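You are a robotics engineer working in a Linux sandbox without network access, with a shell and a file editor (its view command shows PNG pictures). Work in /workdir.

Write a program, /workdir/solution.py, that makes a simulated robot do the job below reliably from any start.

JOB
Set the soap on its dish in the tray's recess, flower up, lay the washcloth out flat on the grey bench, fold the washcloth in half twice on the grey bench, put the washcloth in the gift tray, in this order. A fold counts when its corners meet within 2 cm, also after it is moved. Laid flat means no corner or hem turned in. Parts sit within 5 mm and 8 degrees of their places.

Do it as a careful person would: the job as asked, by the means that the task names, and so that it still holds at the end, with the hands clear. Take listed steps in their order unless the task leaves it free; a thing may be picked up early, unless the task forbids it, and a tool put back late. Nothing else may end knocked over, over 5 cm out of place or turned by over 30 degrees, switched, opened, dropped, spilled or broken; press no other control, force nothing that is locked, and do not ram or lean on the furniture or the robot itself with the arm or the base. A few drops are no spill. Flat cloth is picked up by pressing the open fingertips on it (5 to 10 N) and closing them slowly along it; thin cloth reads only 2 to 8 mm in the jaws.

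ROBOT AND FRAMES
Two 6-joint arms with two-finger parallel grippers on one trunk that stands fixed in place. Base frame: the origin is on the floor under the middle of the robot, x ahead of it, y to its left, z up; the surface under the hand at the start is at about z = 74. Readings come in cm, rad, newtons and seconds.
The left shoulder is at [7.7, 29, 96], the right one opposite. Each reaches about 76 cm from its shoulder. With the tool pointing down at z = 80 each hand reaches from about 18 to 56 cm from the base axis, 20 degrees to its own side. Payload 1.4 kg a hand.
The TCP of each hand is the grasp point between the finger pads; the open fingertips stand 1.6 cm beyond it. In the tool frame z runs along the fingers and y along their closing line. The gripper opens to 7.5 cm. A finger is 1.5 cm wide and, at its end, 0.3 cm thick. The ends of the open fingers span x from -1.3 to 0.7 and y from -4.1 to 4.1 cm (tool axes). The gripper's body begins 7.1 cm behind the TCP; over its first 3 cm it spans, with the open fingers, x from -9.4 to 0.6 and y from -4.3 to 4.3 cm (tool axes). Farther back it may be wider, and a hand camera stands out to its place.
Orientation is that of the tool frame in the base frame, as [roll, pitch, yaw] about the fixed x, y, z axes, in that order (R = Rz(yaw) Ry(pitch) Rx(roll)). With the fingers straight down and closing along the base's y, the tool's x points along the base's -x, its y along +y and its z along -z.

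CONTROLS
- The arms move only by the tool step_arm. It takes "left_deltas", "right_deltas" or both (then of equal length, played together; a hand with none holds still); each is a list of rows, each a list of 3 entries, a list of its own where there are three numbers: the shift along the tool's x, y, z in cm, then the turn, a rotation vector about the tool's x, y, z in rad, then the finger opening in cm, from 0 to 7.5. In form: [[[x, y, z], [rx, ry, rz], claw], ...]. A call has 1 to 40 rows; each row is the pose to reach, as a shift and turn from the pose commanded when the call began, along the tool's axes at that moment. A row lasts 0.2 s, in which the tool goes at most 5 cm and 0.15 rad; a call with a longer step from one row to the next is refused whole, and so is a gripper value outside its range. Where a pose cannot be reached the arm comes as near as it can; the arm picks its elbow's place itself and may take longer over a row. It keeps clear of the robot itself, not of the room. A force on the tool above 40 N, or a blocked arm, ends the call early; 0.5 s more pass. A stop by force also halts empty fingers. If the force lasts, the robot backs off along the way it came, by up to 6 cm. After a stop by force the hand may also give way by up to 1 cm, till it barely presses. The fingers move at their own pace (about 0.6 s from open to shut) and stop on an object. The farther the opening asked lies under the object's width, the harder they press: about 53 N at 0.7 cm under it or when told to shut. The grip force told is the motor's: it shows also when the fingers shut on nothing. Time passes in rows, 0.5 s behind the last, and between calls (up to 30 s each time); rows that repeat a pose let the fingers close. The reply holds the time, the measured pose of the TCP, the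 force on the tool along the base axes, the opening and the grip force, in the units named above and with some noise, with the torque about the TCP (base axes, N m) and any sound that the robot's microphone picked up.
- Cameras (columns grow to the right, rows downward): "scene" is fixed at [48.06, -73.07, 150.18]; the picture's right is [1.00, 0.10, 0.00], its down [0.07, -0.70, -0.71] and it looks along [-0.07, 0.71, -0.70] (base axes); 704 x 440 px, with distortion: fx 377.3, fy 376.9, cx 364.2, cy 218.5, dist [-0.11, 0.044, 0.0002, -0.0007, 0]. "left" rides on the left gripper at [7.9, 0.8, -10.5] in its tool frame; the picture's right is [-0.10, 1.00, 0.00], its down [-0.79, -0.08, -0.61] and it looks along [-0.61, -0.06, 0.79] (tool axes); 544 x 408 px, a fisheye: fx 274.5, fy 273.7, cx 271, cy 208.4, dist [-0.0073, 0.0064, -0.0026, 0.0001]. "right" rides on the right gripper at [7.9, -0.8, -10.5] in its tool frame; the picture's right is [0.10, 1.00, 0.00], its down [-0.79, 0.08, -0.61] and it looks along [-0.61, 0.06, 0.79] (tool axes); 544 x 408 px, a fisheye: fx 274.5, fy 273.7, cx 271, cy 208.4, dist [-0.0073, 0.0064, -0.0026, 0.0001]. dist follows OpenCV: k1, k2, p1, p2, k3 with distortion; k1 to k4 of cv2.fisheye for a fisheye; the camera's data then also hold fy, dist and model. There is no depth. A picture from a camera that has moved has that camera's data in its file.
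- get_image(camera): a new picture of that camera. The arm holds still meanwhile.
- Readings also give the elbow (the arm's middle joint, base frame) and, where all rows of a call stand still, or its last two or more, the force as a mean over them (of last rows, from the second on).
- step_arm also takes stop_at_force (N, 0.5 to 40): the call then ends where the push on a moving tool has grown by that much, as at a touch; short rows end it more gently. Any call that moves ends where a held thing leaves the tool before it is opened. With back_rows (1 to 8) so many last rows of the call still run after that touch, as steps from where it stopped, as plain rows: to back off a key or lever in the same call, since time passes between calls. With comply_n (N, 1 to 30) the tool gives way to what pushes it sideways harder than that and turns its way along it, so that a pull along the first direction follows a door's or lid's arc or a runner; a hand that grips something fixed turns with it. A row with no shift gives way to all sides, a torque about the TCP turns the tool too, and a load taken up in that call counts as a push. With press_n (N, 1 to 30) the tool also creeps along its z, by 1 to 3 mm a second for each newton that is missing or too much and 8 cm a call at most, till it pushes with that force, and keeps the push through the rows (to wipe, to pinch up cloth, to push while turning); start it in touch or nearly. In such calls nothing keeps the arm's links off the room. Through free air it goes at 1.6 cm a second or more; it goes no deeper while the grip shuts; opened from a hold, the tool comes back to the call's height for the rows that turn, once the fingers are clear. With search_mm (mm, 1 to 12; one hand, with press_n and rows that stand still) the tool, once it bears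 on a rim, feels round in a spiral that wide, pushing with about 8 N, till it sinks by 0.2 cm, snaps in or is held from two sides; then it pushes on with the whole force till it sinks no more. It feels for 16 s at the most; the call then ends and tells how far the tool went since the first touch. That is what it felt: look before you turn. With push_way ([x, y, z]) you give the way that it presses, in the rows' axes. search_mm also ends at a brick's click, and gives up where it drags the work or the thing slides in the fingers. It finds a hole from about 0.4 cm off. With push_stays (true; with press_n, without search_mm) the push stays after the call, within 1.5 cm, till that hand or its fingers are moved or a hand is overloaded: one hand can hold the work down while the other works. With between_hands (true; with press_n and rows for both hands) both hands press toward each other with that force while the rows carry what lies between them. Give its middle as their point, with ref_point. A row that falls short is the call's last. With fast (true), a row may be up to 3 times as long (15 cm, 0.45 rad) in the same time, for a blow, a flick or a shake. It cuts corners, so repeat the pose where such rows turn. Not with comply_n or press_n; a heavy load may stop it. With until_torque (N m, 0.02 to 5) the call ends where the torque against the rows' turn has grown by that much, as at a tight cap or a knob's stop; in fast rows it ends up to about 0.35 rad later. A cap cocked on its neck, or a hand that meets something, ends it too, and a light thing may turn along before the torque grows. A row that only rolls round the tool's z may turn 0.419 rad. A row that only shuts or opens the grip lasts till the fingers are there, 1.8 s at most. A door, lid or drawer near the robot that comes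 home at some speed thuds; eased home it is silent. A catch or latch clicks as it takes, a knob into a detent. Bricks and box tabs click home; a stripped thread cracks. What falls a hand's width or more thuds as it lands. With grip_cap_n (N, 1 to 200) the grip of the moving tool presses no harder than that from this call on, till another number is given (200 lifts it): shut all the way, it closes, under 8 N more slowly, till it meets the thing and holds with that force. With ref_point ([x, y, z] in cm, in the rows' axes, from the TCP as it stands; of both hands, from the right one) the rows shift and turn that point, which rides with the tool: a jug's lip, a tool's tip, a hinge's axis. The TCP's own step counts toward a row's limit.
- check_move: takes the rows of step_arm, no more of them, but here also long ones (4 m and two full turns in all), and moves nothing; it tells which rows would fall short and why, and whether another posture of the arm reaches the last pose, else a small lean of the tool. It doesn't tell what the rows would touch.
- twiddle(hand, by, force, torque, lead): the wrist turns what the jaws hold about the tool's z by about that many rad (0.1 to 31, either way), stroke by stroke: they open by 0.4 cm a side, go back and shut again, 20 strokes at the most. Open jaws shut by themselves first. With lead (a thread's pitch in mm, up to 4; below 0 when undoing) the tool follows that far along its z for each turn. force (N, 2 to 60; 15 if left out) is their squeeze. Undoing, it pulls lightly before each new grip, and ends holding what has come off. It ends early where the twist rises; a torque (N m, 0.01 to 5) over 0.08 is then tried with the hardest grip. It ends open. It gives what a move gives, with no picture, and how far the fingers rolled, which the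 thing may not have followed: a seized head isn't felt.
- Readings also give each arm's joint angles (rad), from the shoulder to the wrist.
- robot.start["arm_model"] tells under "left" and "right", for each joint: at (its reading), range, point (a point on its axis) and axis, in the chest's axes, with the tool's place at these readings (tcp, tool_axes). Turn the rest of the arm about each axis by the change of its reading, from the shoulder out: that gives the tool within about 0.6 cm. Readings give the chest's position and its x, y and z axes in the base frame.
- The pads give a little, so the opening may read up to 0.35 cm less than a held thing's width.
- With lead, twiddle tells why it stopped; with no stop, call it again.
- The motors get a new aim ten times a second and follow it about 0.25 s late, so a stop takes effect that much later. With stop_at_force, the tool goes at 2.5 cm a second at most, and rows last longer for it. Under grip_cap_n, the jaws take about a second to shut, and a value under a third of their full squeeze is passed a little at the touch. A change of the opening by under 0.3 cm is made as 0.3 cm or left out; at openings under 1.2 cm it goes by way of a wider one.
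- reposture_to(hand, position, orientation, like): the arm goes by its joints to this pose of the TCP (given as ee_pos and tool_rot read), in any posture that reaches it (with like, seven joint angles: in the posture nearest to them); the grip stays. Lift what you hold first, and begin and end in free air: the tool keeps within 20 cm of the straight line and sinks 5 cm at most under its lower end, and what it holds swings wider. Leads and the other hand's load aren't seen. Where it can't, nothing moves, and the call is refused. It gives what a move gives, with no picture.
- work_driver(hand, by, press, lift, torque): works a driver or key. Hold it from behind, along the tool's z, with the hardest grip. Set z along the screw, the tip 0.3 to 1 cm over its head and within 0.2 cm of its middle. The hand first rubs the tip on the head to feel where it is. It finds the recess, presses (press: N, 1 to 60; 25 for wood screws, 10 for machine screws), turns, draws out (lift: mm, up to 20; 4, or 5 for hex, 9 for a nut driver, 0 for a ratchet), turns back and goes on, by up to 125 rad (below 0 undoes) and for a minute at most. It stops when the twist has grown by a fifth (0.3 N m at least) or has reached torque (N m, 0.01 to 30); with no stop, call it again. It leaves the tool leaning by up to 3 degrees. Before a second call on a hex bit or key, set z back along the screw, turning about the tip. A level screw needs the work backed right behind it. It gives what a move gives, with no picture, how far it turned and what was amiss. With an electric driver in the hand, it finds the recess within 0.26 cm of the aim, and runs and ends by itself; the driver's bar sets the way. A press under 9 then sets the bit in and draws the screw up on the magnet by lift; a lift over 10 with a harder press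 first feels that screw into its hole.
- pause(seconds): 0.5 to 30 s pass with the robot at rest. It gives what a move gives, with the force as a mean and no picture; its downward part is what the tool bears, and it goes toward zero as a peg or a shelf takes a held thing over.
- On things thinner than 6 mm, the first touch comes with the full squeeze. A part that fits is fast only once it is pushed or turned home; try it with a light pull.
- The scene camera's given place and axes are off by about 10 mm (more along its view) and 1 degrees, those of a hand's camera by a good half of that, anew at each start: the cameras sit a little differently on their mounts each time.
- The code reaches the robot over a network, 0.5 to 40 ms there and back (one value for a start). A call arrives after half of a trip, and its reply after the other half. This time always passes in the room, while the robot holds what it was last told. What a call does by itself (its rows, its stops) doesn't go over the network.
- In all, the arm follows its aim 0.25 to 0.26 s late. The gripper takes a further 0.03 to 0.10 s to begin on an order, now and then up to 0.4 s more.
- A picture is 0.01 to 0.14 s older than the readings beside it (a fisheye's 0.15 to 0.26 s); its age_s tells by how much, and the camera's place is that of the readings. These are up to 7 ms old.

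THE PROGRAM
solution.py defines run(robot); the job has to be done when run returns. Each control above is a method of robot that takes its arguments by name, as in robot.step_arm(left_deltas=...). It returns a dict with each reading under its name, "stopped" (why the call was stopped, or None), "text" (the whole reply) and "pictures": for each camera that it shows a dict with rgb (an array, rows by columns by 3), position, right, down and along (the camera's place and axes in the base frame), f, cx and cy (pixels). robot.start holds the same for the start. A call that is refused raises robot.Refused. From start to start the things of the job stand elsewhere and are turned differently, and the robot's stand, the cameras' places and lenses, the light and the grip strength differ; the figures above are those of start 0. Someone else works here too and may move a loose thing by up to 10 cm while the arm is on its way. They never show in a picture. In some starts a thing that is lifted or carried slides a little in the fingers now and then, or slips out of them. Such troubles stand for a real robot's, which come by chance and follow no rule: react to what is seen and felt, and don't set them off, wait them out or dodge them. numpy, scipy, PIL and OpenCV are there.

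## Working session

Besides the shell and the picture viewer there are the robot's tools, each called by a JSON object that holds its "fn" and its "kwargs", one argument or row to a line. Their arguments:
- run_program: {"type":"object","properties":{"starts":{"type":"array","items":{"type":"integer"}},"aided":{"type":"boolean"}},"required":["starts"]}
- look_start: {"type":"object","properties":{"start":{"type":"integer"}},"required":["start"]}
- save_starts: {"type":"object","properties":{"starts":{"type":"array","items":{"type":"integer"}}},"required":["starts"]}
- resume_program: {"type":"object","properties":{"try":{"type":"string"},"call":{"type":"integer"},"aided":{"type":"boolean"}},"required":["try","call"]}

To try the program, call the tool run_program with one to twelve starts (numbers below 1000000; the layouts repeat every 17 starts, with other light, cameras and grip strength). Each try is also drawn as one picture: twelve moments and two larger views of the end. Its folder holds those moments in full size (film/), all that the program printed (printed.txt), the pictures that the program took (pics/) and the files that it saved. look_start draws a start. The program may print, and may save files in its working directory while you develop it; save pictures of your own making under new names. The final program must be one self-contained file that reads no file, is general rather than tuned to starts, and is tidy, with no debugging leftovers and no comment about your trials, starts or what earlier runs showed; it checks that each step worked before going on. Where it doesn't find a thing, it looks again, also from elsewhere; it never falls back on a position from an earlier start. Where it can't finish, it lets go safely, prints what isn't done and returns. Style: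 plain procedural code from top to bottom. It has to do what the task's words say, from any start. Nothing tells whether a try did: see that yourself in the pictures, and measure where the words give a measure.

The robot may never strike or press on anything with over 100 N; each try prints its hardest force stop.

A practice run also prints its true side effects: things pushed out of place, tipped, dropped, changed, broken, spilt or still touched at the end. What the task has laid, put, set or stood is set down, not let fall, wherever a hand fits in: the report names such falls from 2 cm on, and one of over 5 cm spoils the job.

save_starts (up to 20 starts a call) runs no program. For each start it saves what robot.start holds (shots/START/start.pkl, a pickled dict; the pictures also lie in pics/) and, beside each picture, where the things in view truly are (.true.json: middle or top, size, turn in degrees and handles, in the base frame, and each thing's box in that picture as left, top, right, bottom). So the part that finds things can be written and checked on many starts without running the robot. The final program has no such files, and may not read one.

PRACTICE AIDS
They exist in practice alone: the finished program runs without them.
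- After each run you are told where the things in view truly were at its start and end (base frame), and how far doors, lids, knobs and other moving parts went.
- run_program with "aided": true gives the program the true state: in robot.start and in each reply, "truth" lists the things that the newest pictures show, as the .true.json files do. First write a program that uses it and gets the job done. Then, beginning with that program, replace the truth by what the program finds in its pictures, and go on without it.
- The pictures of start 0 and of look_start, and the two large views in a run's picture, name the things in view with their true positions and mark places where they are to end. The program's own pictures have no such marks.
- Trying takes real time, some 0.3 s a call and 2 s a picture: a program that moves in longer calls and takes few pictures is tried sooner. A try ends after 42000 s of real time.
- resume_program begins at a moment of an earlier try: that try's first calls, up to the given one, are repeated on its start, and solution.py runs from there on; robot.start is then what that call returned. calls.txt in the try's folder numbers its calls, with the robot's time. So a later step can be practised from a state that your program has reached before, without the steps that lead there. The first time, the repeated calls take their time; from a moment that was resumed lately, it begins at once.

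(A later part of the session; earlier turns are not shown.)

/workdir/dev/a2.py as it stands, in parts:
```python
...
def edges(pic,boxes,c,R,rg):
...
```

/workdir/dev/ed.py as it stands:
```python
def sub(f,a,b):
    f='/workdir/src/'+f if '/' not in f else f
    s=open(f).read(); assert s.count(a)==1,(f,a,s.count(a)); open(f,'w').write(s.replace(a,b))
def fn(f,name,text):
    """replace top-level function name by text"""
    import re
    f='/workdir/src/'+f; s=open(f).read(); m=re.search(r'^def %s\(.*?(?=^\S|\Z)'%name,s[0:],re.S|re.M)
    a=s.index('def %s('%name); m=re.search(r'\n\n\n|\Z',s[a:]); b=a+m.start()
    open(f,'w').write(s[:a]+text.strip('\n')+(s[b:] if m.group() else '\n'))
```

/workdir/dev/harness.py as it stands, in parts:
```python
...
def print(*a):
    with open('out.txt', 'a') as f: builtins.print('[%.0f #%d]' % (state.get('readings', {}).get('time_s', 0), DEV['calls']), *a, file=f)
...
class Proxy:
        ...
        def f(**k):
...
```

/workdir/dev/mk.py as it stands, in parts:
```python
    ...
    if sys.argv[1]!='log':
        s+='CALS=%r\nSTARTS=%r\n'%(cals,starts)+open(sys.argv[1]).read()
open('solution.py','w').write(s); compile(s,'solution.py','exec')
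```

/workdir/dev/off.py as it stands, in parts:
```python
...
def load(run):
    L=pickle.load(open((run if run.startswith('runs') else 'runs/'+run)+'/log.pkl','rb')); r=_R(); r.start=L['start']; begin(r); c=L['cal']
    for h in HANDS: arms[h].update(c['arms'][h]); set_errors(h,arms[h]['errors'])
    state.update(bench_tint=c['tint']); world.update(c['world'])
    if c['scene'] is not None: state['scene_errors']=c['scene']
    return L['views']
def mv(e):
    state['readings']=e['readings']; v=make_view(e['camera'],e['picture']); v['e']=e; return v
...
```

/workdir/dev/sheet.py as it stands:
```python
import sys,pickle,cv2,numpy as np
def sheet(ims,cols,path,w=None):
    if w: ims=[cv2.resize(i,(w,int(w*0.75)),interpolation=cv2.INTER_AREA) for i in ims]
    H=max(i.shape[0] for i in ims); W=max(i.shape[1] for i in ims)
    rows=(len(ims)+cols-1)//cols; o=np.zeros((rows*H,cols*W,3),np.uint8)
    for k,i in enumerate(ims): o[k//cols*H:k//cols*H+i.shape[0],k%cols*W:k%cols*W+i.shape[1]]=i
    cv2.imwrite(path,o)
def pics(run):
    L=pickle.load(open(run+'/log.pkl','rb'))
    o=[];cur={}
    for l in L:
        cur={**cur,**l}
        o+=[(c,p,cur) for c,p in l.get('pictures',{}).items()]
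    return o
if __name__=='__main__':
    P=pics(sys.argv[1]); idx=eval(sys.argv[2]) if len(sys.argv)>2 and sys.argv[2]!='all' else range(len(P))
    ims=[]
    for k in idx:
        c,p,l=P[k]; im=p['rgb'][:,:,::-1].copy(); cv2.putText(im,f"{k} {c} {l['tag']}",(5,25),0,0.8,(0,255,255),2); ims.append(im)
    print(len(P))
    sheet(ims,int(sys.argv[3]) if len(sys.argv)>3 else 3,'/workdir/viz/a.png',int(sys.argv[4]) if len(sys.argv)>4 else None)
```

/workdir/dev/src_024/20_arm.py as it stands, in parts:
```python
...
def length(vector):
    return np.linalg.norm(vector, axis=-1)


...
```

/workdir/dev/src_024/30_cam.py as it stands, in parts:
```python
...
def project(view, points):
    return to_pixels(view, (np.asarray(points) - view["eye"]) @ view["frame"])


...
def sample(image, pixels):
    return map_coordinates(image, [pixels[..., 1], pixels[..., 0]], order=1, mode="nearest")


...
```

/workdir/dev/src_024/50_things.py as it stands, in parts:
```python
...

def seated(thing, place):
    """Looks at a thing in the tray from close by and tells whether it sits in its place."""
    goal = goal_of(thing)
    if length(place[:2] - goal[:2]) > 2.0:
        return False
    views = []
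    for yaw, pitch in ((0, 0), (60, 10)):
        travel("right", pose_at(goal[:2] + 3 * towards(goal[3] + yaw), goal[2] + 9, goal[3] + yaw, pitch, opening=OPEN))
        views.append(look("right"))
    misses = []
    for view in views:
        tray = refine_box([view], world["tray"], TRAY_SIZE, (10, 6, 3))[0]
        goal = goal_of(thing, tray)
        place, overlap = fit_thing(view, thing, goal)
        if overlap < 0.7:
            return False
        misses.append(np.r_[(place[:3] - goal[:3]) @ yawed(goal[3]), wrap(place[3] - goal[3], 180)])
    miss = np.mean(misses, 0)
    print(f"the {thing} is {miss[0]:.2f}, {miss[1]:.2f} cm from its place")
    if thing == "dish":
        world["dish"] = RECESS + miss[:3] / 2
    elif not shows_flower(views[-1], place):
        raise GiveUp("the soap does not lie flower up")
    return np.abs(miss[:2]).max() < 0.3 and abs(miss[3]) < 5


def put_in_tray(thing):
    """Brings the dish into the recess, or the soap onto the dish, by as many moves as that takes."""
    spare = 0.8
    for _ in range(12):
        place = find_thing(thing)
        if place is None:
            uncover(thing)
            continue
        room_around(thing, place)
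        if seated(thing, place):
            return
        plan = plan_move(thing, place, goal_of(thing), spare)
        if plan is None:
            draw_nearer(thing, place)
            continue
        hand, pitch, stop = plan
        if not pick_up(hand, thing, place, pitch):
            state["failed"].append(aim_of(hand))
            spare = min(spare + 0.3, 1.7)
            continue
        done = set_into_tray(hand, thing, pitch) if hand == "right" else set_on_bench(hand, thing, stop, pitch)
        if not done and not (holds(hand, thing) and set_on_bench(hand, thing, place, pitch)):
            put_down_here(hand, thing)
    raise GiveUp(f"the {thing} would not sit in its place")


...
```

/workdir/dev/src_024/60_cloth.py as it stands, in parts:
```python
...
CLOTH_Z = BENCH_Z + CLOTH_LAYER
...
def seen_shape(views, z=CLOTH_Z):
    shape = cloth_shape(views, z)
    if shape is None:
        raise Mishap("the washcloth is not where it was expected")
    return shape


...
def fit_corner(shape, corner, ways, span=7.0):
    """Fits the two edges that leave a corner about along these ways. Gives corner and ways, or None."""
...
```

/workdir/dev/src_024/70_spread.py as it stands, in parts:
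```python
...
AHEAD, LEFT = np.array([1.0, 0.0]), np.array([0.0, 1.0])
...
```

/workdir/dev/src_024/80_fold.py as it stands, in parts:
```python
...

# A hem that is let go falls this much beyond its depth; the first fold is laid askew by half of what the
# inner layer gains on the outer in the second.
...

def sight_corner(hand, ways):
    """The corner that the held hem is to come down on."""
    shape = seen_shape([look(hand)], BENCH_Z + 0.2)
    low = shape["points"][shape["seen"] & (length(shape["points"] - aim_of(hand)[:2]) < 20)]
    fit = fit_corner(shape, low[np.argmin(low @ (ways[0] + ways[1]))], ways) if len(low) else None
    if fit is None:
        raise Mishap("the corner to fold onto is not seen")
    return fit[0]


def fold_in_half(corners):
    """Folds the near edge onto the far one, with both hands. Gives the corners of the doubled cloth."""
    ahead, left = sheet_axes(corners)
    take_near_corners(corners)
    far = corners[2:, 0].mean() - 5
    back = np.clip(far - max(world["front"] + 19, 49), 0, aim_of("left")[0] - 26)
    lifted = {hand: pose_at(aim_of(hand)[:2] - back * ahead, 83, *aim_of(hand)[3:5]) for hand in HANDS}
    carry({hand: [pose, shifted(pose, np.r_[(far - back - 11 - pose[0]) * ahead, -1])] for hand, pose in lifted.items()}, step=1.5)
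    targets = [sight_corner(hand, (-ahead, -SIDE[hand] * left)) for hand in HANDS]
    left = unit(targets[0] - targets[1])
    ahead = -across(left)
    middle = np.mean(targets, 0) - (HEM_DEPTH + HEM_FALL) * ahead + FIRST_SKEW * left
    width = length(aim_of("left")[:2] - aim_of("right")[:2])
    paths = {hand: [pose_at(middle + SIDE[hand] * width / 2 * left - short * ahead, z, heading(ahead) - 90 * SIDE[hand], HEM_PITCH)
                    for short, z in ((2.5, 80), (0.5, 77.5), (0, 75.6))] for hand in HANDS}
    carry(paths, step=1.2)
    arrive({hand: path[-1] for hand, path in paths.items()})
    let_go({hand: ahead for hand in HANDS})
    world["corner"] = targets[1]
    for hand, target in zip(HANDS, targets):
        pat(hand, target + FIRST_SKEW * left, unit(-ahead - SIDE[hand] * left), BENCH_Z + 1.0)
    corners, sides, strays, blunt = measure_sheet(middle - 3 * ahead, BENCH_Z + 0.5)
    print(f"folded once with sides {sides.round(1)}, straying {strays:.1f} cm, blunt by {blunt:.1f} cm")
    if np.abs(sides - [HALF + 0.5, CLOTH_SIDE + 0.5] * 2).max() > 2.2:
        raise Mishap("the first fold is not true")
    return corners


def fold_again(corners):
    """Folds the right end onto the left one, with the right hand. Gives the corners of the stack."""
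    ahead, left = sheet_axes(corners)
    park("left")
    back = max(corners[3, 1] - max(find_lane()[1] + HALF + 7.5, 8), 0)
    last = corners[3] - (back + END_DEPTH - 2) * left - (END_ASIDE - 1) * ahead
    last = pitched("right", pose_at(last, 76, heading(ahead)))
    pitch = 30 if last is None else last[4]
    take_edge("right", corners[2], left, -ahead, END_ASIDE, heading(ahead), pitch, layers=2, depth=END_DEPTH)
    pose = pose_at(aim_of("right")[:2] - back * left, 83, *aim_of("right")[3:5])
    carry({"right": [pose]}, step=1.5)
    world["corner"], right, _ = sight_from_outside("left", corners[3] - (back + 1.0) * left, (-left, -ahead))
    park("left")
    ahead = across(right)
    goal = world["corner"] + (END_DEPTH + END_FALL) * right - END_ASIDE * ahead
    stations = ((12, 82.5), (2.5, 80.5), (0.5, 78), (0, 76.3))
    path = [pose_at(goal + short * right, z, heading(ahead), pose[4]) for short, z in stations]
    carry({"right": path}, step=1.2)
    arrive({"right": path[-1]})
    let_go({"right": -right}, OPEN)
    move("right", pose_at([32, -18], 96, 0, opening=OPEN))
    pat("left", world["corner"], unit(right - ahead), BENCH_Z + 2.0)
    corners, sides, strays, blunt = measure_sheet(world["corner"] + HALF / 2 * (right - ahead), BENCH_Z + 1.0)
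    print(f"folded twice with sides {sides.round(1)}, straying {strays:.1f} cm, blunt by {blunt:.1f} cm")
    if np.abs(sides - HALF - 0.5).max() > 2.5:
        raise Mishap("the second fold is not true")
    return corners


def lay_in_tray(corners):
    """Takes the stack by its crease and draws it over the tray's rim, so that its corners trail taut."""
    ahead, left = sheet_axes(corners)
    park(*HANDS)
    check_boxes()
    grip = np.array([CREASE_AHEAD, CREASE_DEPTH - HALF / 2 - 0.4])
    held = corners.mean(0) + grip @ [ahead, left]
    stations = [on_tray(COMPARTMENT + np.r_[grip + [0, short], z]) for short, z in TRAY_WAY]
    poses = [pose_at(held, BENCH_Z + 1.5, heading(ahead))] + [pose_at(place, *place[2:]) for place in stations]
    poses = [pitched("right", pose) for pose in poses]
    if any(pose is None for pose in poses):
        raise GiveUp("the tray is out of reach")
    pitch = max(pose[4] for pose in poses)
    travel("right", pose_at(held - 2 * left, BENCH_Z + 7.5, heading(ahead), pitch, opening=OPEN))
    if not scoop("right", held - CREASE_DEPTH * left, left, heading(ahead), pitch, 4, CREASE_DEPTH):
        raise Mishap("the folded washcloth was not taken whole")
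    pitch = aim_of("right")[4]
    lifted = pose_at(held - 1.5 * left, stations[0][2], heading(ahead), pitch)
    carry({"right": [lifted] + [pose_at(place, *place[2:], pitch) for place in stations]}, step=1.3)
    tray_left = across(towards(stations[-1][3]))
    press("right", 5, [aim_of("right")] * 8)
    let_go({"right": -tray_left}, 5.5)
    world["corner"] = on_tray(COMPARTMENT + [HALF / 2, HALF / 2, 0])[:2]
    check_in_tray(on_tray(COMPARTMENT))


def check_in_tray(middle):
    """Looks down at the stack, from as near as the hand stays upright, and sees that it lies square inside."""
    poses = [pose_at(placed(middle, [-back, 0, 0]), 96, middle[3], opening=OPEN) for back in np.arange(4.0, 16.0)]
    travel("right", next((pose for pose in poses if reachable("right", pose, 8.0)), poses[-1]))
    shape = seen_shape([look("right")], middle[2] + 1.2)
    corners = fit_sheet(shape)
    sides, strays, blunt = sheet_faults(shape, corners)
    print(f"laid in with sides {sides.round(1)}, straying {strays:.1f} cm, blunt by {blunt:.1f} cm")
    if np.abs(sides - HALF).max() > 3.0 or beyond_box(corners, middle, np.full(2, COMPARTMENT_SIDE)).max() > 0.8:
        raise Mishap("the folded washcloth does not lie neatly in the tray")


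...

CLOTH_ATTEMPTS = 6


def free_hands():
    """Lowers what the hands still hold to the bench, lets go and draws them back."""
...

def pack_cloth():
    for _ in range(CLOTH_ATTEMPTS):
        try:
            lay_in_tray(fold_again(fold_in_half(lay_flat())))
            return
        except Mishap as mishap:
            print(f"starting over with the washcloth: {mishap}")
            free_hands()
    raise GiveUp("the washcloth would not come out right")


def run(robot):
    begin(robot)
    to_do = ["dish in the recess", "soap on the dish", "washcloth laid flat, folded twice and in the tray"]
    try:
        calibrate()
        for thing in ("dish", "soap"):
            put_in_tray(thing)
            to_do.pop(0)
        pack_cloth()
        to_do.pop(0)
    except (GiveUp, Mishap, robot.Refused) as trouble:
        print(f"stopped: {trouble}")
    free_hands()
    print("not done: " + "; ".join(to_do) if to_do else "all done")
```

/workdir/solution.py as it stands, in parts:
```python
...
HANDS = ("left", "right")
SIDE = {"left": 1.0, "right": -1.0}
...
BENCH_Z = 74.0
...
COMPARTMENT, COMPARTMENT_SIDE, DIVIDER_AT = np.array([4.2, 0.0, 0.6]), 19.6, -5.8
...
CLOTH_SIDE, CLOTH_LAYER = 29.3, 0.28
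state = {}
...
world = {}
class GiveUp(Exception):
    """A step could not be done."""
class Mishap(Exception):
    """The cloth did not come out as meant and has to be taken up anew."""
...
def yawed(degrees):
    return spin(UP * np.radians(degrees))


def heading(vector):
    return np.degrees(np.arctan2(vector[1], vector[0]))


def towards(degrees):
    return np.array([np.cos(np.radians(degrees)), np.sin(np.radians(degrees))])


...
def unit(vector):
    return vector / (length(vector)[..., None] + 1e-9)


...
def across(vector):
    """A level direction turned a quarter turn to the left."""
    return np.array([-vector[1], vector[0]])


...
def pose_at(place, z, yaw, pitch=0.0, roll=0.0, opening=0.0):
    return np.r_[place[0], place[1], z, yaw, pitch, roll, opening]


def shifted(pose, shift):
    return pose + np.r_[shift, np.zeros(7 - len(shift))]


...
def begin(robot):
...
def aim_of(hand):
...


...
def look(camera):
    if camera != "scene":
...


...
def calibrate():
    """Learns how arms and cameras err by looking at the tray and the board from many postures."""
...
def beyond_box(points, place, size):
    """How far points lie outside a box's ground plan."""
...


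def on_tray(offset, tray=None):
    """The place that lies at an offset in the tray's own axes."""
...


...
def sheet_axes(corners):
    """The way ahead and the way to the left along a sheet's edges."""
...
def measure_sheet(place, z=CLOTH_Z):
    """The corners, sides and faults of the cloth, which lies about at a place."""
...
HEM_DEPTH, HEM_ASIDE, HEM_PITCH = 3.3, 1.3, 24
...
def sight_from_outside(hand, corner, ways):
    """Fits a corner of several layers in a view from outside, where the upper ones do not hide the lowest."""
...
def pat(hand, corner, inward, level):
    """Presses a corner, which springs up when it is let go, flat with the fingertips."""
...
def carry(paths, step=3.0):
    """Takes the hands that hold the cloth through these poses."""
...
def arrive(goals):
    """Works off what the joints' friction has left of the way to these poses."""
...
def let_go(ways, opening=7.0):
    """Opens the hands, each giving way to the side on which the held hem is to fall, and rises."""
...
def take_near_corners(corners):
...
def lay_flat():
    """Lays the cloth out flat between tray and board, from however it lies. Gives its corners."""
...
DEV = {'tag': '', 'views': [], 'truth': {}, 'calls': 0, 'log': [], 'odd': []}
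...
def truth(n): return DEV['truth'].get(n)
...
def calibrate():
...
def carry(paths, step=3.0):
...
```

View /workdir/viz/a.png

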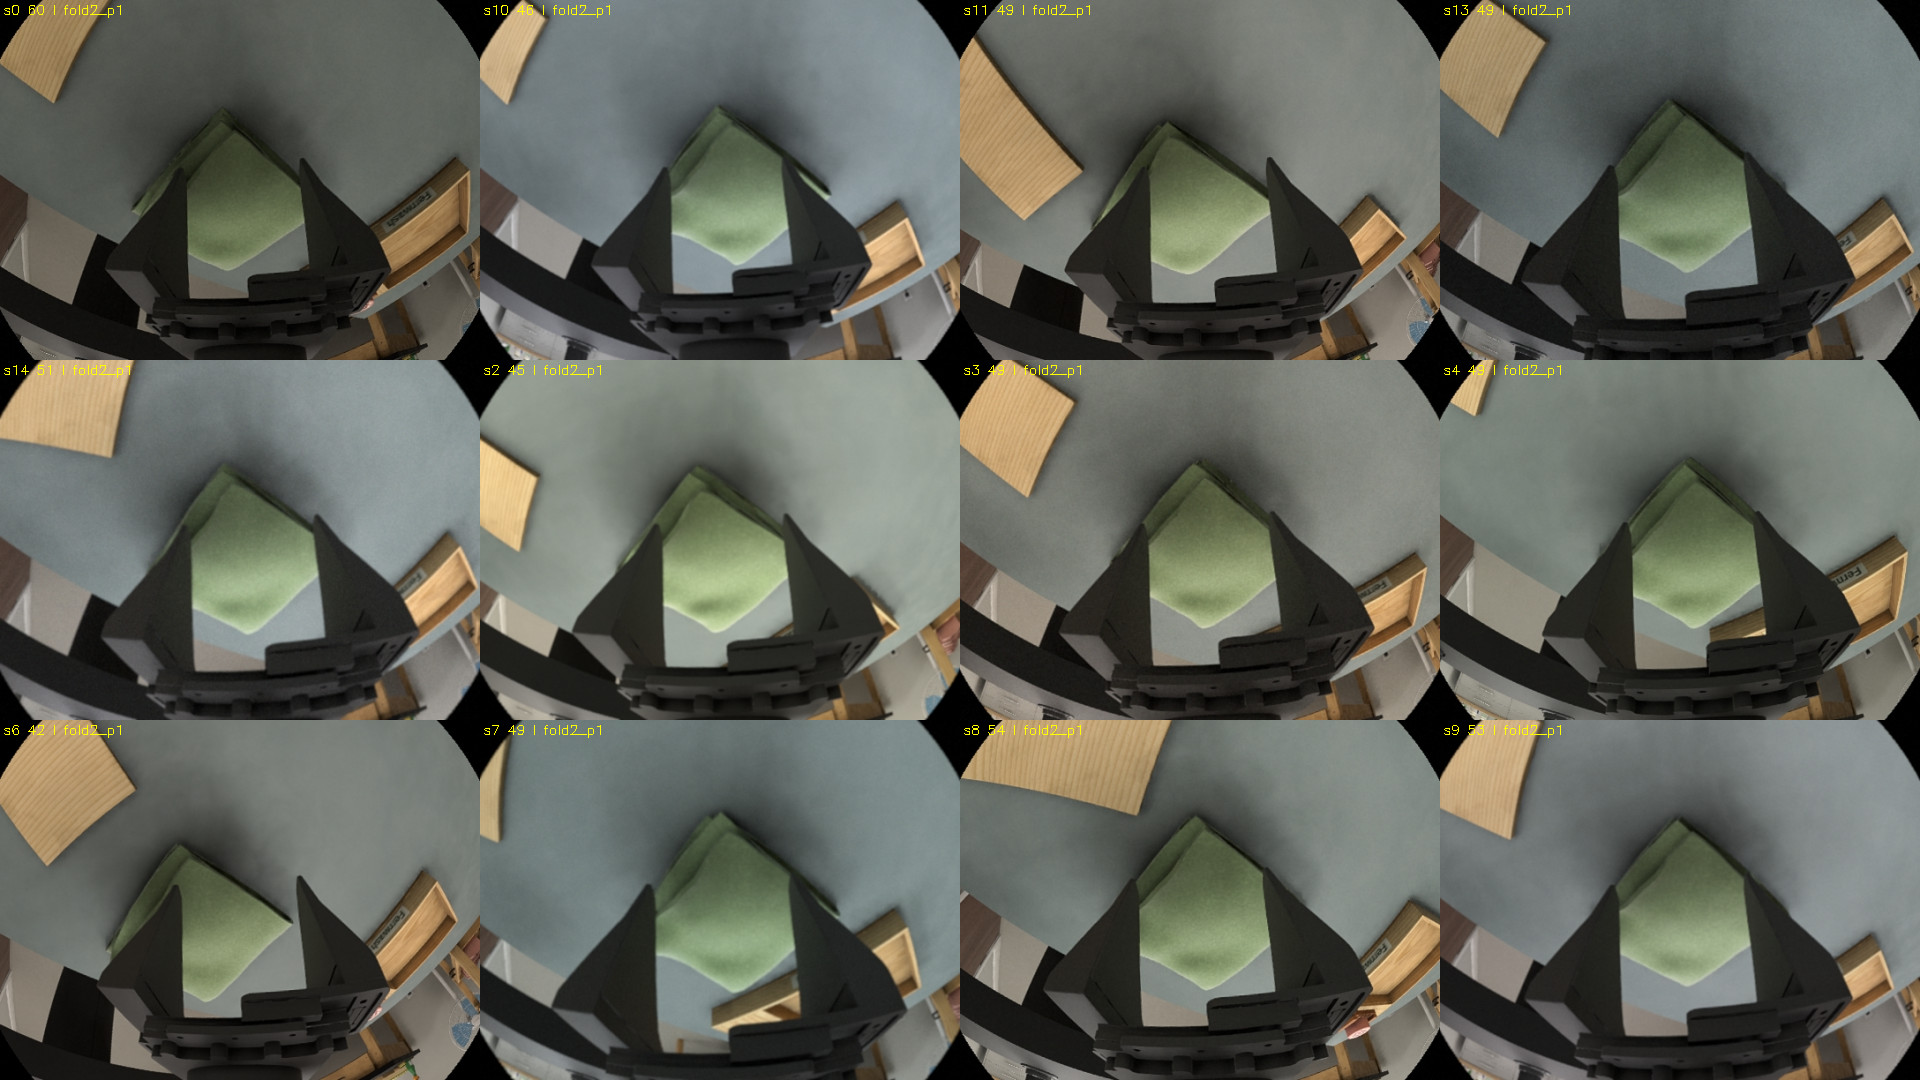

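```bash
cd /workdir; cat > dev/v2.py <<'E'
import sys,re; sys.path.insert(0,'/workdir/dev')
from off import *
def top_corner(view, corner, ways, z):
    """Where the top layer's corner lies: its face is lighter than the layers that show beyond its two edges."""
    light = np.log(cv2.GaussianBlur(view["gray"], (0, 0), 1.0) + 5)
    cloth = view["cloth"] > 0.5
    depths = np.arange(-3.0, 5.0, 0.1)
    for _ in range(2):
        for way, inward in (ways, ways[::-1]):
            slants = np.linspace(-0.3, 0.3, 13)[:, None, None]
            along = np.linspace(0.5, 3.5, 16)[:, None]
            points = corner + along[..., None] * way + (depths + slants * along)[..., None] * inward
            pixels = project(view, np.concatenate([points, np.full(points.shape[:-1] + (1,), z)], -1))
            rise = np.median(gaussian_filter1d(sample(light, pixels), 1.2, order=1), 1)
            best = rise.max(0)
            ok = np.nonzero((best > max(0.006, 0.25 * best.max())) & (best >= np.roll(best, 1)) & (best > np.roll(best, -1)))[0]
            if DBG: print([(depths[i].round(1), best[i].round(3)) for i in np.nonzero((best > 0.003) & (best >= np.roll(best, 1)) & (best > np.roll(best, -1)))[0]])
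            if len(ok): corner = corner + depths[ok[-1]] * inward
    return corner
DBG=len(sys.argv)>1
for run in sorted(glob.glob('runs/024*'))+sorted(glob.glob('runs/022*')):
    V=load(run); m='024' in run
    es=[e for e in V if e['tag']==('fold2_p1' if m else 'fold2_p3')][:1]
    if not es: continue
    e=es[0]; v=mv(e); C=np.array(e['truth']['washcloth']['own_corners']); C=C[np.argsort(C[:,2])]
    ways=(-LEFT if m else LEFT,-AHEAD)
    shape=seen_shape([v],CLOTH_Z+0.1); f=fit_corner(shape,C[0,:2],ways)
    d=top_corner(v,f[0],f[1:],76.4)
    print(run[5:],'sil-A',f[0]-C[0,:2],'D-true',d-C[3,:2],'meas',d-f[0],length(d-f[0]).round(2),'true',length(C[:,None,:2]-C[:,:2]).max().round(2))
E
python3 dev/v2.py
```

```text
024_start0 sil-A [0.19 0.02] D-true [0.26 0.16] meas [-0.44 -1.46] 1.52 true 1.68
024_start10 sil-A [-0.12  0.31] D-true [-0.51  0.38] meas [-0.39 -1.13] 1.19 true 1.5
024_start11 sil-A [-0.42  0.69] D-true [-0.01  0.79] meas [-0.09 -0.1 ] 0.14 true 0.92
024_start13 sil-A [-0.42  0.65] D-true [0.1  0.17] meas [ 0.61 -1.58] 1.69 true 1.5
024_start14 sil-A [0.06 0.74] D-true [0.52 0.34] meas [ 0.06 -1.1 ] 1.1 true 1.26
024_start2 sil-A [-0.27  0.41] D-true [0.09 0.21] meas [-0.64 -1.2 ] 1.36 true 1.63
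024_start3 sil-A [0.09 0.57] D-true [ 0.04 -0.11] meas [-0.75 -1.08] 1.32 true 1.1
024_start4 sil-A [-0.    0.05] D-true [ 0.   -0.33] meas [-0.7  -1.38] 1.55 true 1.24
024_start6 sil-A [0.25 0.63] D-true [0.06 0.23] meas [ 0.  -1.2] 1.2 true 1.2
024_start7 sil-A [0.31 0.83] D-true [-0.13  0.31] meas [-0.34 -1.43] 1.47 true 1.58
024_start8 sil-A [0.01 0.5 ] D-true [-0.41 -0.6 ] meas [-0.32 -1.7 ] 1.73 true 1.17
024_start9 sil-A [0.3 0.3] D-true [ 0.3 -0.1] meas [ 0.1 -1.4] 1.4 true 1.58
022_start0 sil-A [ 0.43 -0.57] D-true [0.07 0.97] meas [-0.86  1.84] 2.03 true 1.0
022_start1 sil-A [ 0.62 -1.18] D-true [-0.03 -0.25] meas [-1.35  1.23] 1.83 true 1.7
022_start12 sil-A [ 0.02 -0.69] D-true [-0.01 -0.18] meas [-0.33  1.41] 1.45 true 1.4
022_start13 sil-A [ 0.45 -0.49] D-true [0.01 0.3 ] meas [0.16 1.78] 1.79 true 2.13
022_start15 sil-A [-0.27 -0.5 ] D-true [-0.36  0.4 ] meas [-0.5  1.8] 1.86 true 1.63
022_start16 sil-A [-0.02 -0.1 ] D-true [-0.25 -0.1 ] meas [-0.13  1.  ] 1.01 true 1.08
022_start4 sil-A [ 0.07 -0.24] D-true [ 0.09 -0.15] meas [0.22 1.49] 1.51 true 1.6
022_start5 sil-A [1.12 0.1 ] D-true [0.2  0.24] meas [-1.32  1.44] 1.95 true 3.1
022_start6 sil-A [ 0.29 -0.2 ] D-true [0.14 0.17] meas [-0.74  1.27] 1.47 true 1.57
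022_start7 sil-A [-0.16 -0.5 ] D-true [-0.15  0.61] meas [-0.09  2.11] 2.11 true 1.73
022_start8 sil-A [-0.08 -0.31] D-true [ 0.08 -0.07] meas [-0.74  0.94] 1.2 true 1.14
```

```bash
cd /workdir; python3 - <<'E'
import sys; sys.path.insert(0,'dev')
from ed import *
F='80_fold.py'
s=open('src/'+F).read()
a=s.index('# A hem that is let go'); b=s.index('def sight_corner')
s=s[:a]+'''# A hem that is let go comes to lie this much beyond its depth in the jaws. The first fold is laid askew by
# about half of what the inner layer gains on the outer one in the second.
HEM_FALL, FIRST_SKEW = {"left": 0.65, "right": 1.05}, 0.7
END_DEPTH, END_ASIDE, END_FALL = 4.6, 6.5, -0.25
CREASE_DEPTH, CREASE_AHEAD = 5.5, 0.5
HALF = CLOTH_SIDE / 2

# The held crease's way into the tray: how far short of its place, and how high over the floor.
TRAY_WAY = ((14.5, 7.2), (9.0, 6.2), (3.0, 4.6), (0.5, 3.4), (-0.6, 2.0))


'''+s[b:]
open('src/'+F,'w').write(s)
fn(F,'fold_in_half','''def top_corner(view, corner, ways):
    """The corner of a stack's top layer, whose face is lighter than the layers that show beyond its edges."""
    light = np.log(cv2.GaussianBlur(view["gray"], (0, 0), 1.0) + 5)
    slants, along, depths = np.meshgrid(np.linspace(-0.3, 0.3, 13), np.linspace(0.5, 3.5, 16),
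                                        np.arange(-3.0, 4.0, 0.1), indexing="ij")
    for way, inward in (ways, ways[::-1]) * 2:
        points = corner + along[..., None] * way + (depths + slants * along)[..., None] * inward
        pixels = project(view, np.insert(points, 2, BENCH_Z + 2.4, -1))
        rise = np.median(gaussian_filter1d(sample(light, pixels), 1.2, order=1), 1).max(0)
        edges = (rise > max(0.006, rise.max() / 4)) & (rise >= np.roll(rise, 1)) & (rise > np.roll(rise, -1))
        if edges.any():
            corner = corner + depths[0, 0, edges][-1] * inward
    return corner


def corners_apart(hand, lowest, ways):
    """How far the lowest, the outermost and the top corner of a stack lie from one another."""
    outermost, *ways = sight_from_outside(hand, lowest, ways)
    corners = np.array([lowest, outermost, top_corner(look(hand), outermost, ways)])
    return length(corners[:, None] - corners).max()


def fold_in_half(corners, leeway):
    """Folds the near edge onto the far one, with both hands. Gives the corners of the doubled cloth."""
    ahead, left = sheet_axes(corners)
    take_near_corners(corners)
    far = corners[2:, 0].mean() - 5
    back = np.clip(far - max(world["front"] + 19, 49), 0, aim_of("left")[0] - 26)
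    lifted = {hand: pose_at(aim_of(hand)[:2] - back * ahead, 83, *aim_of(hand)[3:5]) for hand in HANDS}
    carry({hand: [pose, shifted(pose, np.r_[(far - back - 11 - pose[0]) * ahead, -1])]
           for hand, pose in lifted.items()}, step=1.5)
    targets = [sight_corner(hand, (-ahead, -SIDE[hand] * left)) for hand in HANDS]
    left = unit(targets[0] - targets[1])
    ahead = -across(left)
    middle = np.mean(targets, 0) - HEM_DEPTH * ahead + FIRST_SKEW * left
    width = length(aim_of("left")[:2] - aim_of("right")[:2])
    paths = {hand: [pose_at(middle + SIDE[hand] * width / 2 * left - (HEM_FALL[hand] + short) * ahead, z,
                            heading(ahead) - 90 * SIDE[hand], HEM_PITCH)
                    for short, z in ((2.5, 80), (0.5, 77.5), (0, 75.6))] for hand in HANDS}
    carry(paths, step=1.2)
    arrive({hand: path[-1] for hand, path in paths.items()})
    let_go({hand: ahead for hand in HANDS})
    world["corner"] = targets[1]
    for hand, target in zip(HANDS, targets):
        pat(hand, target + FIRST_SKEW * left, unit(-ahead - SIDE[hand] * left), BENCH_Z + 1.0)
    corners, sides, strays, blunt = measure_sheet(middle - 4 * ahead, BENCH_Z + 0.5)
    print(f"folded once with sides {sides.round(1)}, straying {strays:.1f} cm, blunt by {blunt:.1f} cm")
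    if np.any(np.abs(sides - [HALF + 0.3, CLOTH_SIDE + 1.1] * 2) > np.array([1.1, 1.4] * 2) + leeway) or blunt > 1.7 + leeway:
        raise Mishap("the first fold is not true")
    return corners
''')
sub(F,"def fold_again(corners):","def fold_again(corners, leeway):")
sub(F,'''    corners, sides, strays, blunt = measure_sheet(world["corner"] + HALF / 2 * (right - ahead), BENCH_Z + 1.0)
    print(f"folded twice with sides {sides.round(1)}, straying {strays:.1f} cm, blunt by {blunt:.1f} cm")
    if np.abs(sides - HALF - 0.5).max() > 2.5:
''','''    apart = corners_apart("left", world["corner"], (right, -ahead))
    corners, sides, _, _ = measure_sheet(world["corner"] + HALF / 2 * (right - ahead), BENCH_Z + 1.0)
    print(f"folded twice with sides {sides.round(1)} and corners {apart:.1f} cm apart")
    if np.abs(sides - HALF - 0.4).max() > 2.2 + leeway or apart > 2.3 + leeway:
''')
sub(F,"def lay_in_tray(corners):","def lay_in_tray(corners, leeway):")
sub(F,"    check_in_tray(on_tray(COMPARTMENT))","    check_in_tray(on_tray(COMPARTMENT), leeway)")
sub(F,"def check_in_tray(middle):","def check_in_tray(middle, leeway):")
sub(F,'''    if np.abs(sides - HALF).max() > 3.0 or beyond_box(corners, middle, np.full(2, COMPARTMENT_SIDE)).max() > 0.8:
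''','''    outside = beyond_box(corners, middle, np.full(2, COMPARTMENT_SIDE)).max()
    if max(np.abs(sides - HALF - 0.8).max() - 2.7, outside - 0.8, blunt - 2.2) > leeway:
''')
sub(F,"CLOTH_ATTEMPTS = 6\n","CLOTH_ATTEMPTS, LATEST_ATTEMPT = 6, 2400\n")
fn(F,'pack_cloth','''def pack_cloth():
    """Spreads, folds and packs the cloth, and starts over where a check fails; each time a little less strictly."""
    for attempt in range(CLOTH_ATTEMPTS):
        leeway = 0.2 * attempt
        try:
            corners = fold_in_half(lay_flat(), leeway)
            lay_in_tray(fold_again(corners, leeway), leeway)
            return
        except Mishap as mishap:
            print(f"starting over with the washcloth: {mishap}")
            free_hands()
        if state["readings"]["time_s"] > LATEST_ATTEMPT:
            break
    raise GiveUp("the washcloth would not come out right")
''')
fn(F,'run','''def run(robot):
    begin(robot)
    to_do = {"dish": "dish in the recess", "soap": "soap on the dish",
             "cloth": "washcloth laid flat, folded twice and in the tray"}
    try:
        calibrate()
        put_in_tray("dish")
        del to_do["dish"]
        put_in_tray("soap")
        soap = to_do.pop("soap")
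        pack_cloth()
        to_do = {"soap": soap + " still"}
        put_in_tray("soap", within=0.55)
        to_do.clear()
    except (GiveUp, Mishap, robot.Refused) as trouble:
        print(f"stopped: {trouble}")
    free_hands()
    print("not done: " + "; ".join(to_do.values()) if to_do else "all done")
''')
F='50_things.py'
sub(F,"def seated(thing, place):","def seated(thing, place, within):")
sub(F,"np.abs(miss[:2]).max() < 0.3 and","np.abs(miss[:2]).max() < within and")
sub(F,"def put_in_tray(thing):","def put_in_tray(thing, within=0.3):")
sub(F,"if seated(thing, place):","if seated(thing, place, within):")
E
cat > dev/d8.py <<'E'
def own(): return np.array(truth('washcloth')['own_corners'])
def rel(ahead):
    C = own()[DEV['order']]; return np.c_[(C[1:, :2] - C[0, :2]) @ np.c_[ahead, -across(ahead)], C[1:, 2] - C[0, 2]].round(1).tolist()
def spread_xy():
    C = own()[:, :2]; return round(length(C[:, None] - C).max(), 2)
_fold1 = fold_in_half
def fold_in_half(corners, *a):
    C = own(); near = np.argsort(C[:, 0])[:2]; far = np.argsort(C[:, 0])[2:]
    Cc, B = near[np.argsort(C[near, 1])]; D, A = far[np.argsort(C[far, 1])]; DEV['order'] = [A, B, Cc, D]
    r = _fold1(corners, *a); C = own()[DEV['order']]; print('FOLD1', (C[1] - C[0]).round(1), (C[2] - C[3]).round(1))
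    return r
_lay = lay_in_tray
def lay_in_tray(corners, *a):
    print('FOLDED', rel(sheet_axes(corners)[0]), 'spread', spread_xy())
    try: _lay(corners, *a)
    finally:
        m = on_tray(COMPARTMENT); print('INTRAY', rel(towards(m[3])), 'spread', spread_xy(), 'at', ((np.array(truth('washcloth')['centre'][:2]) - m[:2]) @ yawed(m[3])[:2, :2]).round(1), 'top', truth('washcloth')['top_z'])
E
python3 - <<'E'
s=open('/workdir/dev/mk.py').read()
s=s.replace("""        s+='CALS=%r\\nSTARTS=%r\\n'%(cals,starts)+open(sys.argv[1]).read()""","""        d=open(sys.argv[1]).read()
        s+=('CALS=%r\\nSTARTS=%r\\n'%(cals,starts) if 'CALS' in d else '')+d""")
open('/workdir/dev/mk.py','w').write(s)
E
python3 dev/mk.py dev/d8.py; wc solution.py; cat > dev/v3.py <<'E'
import sys,re; sys.path.insert(0,'/workdir/dev')
from off import *
for run in sorted(glob.glob('runs/024*'))[:4]:
    V=load(run); e=[e for e in V if e['tag']=='fold2_p1'][0]; v=mv(e); C=np.array(e['truth']['washcloth']['own_corners']); C=C[np.argsort(C[:,2])]
    f,*w=fit_corner(seen_shape([v],CLOTH_Z+0.1),C[0,:2],(-LEFT,-AHEAD)); print(top_corner(v,f,w)-C[3,:2])
E
python3 dev/v3.py
```

```text
 2060 12416 98682 solution.py
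[0.26 0.16]
[-0.51  0.38]
[-0.01  0.79]
[0.1  0.17]
```

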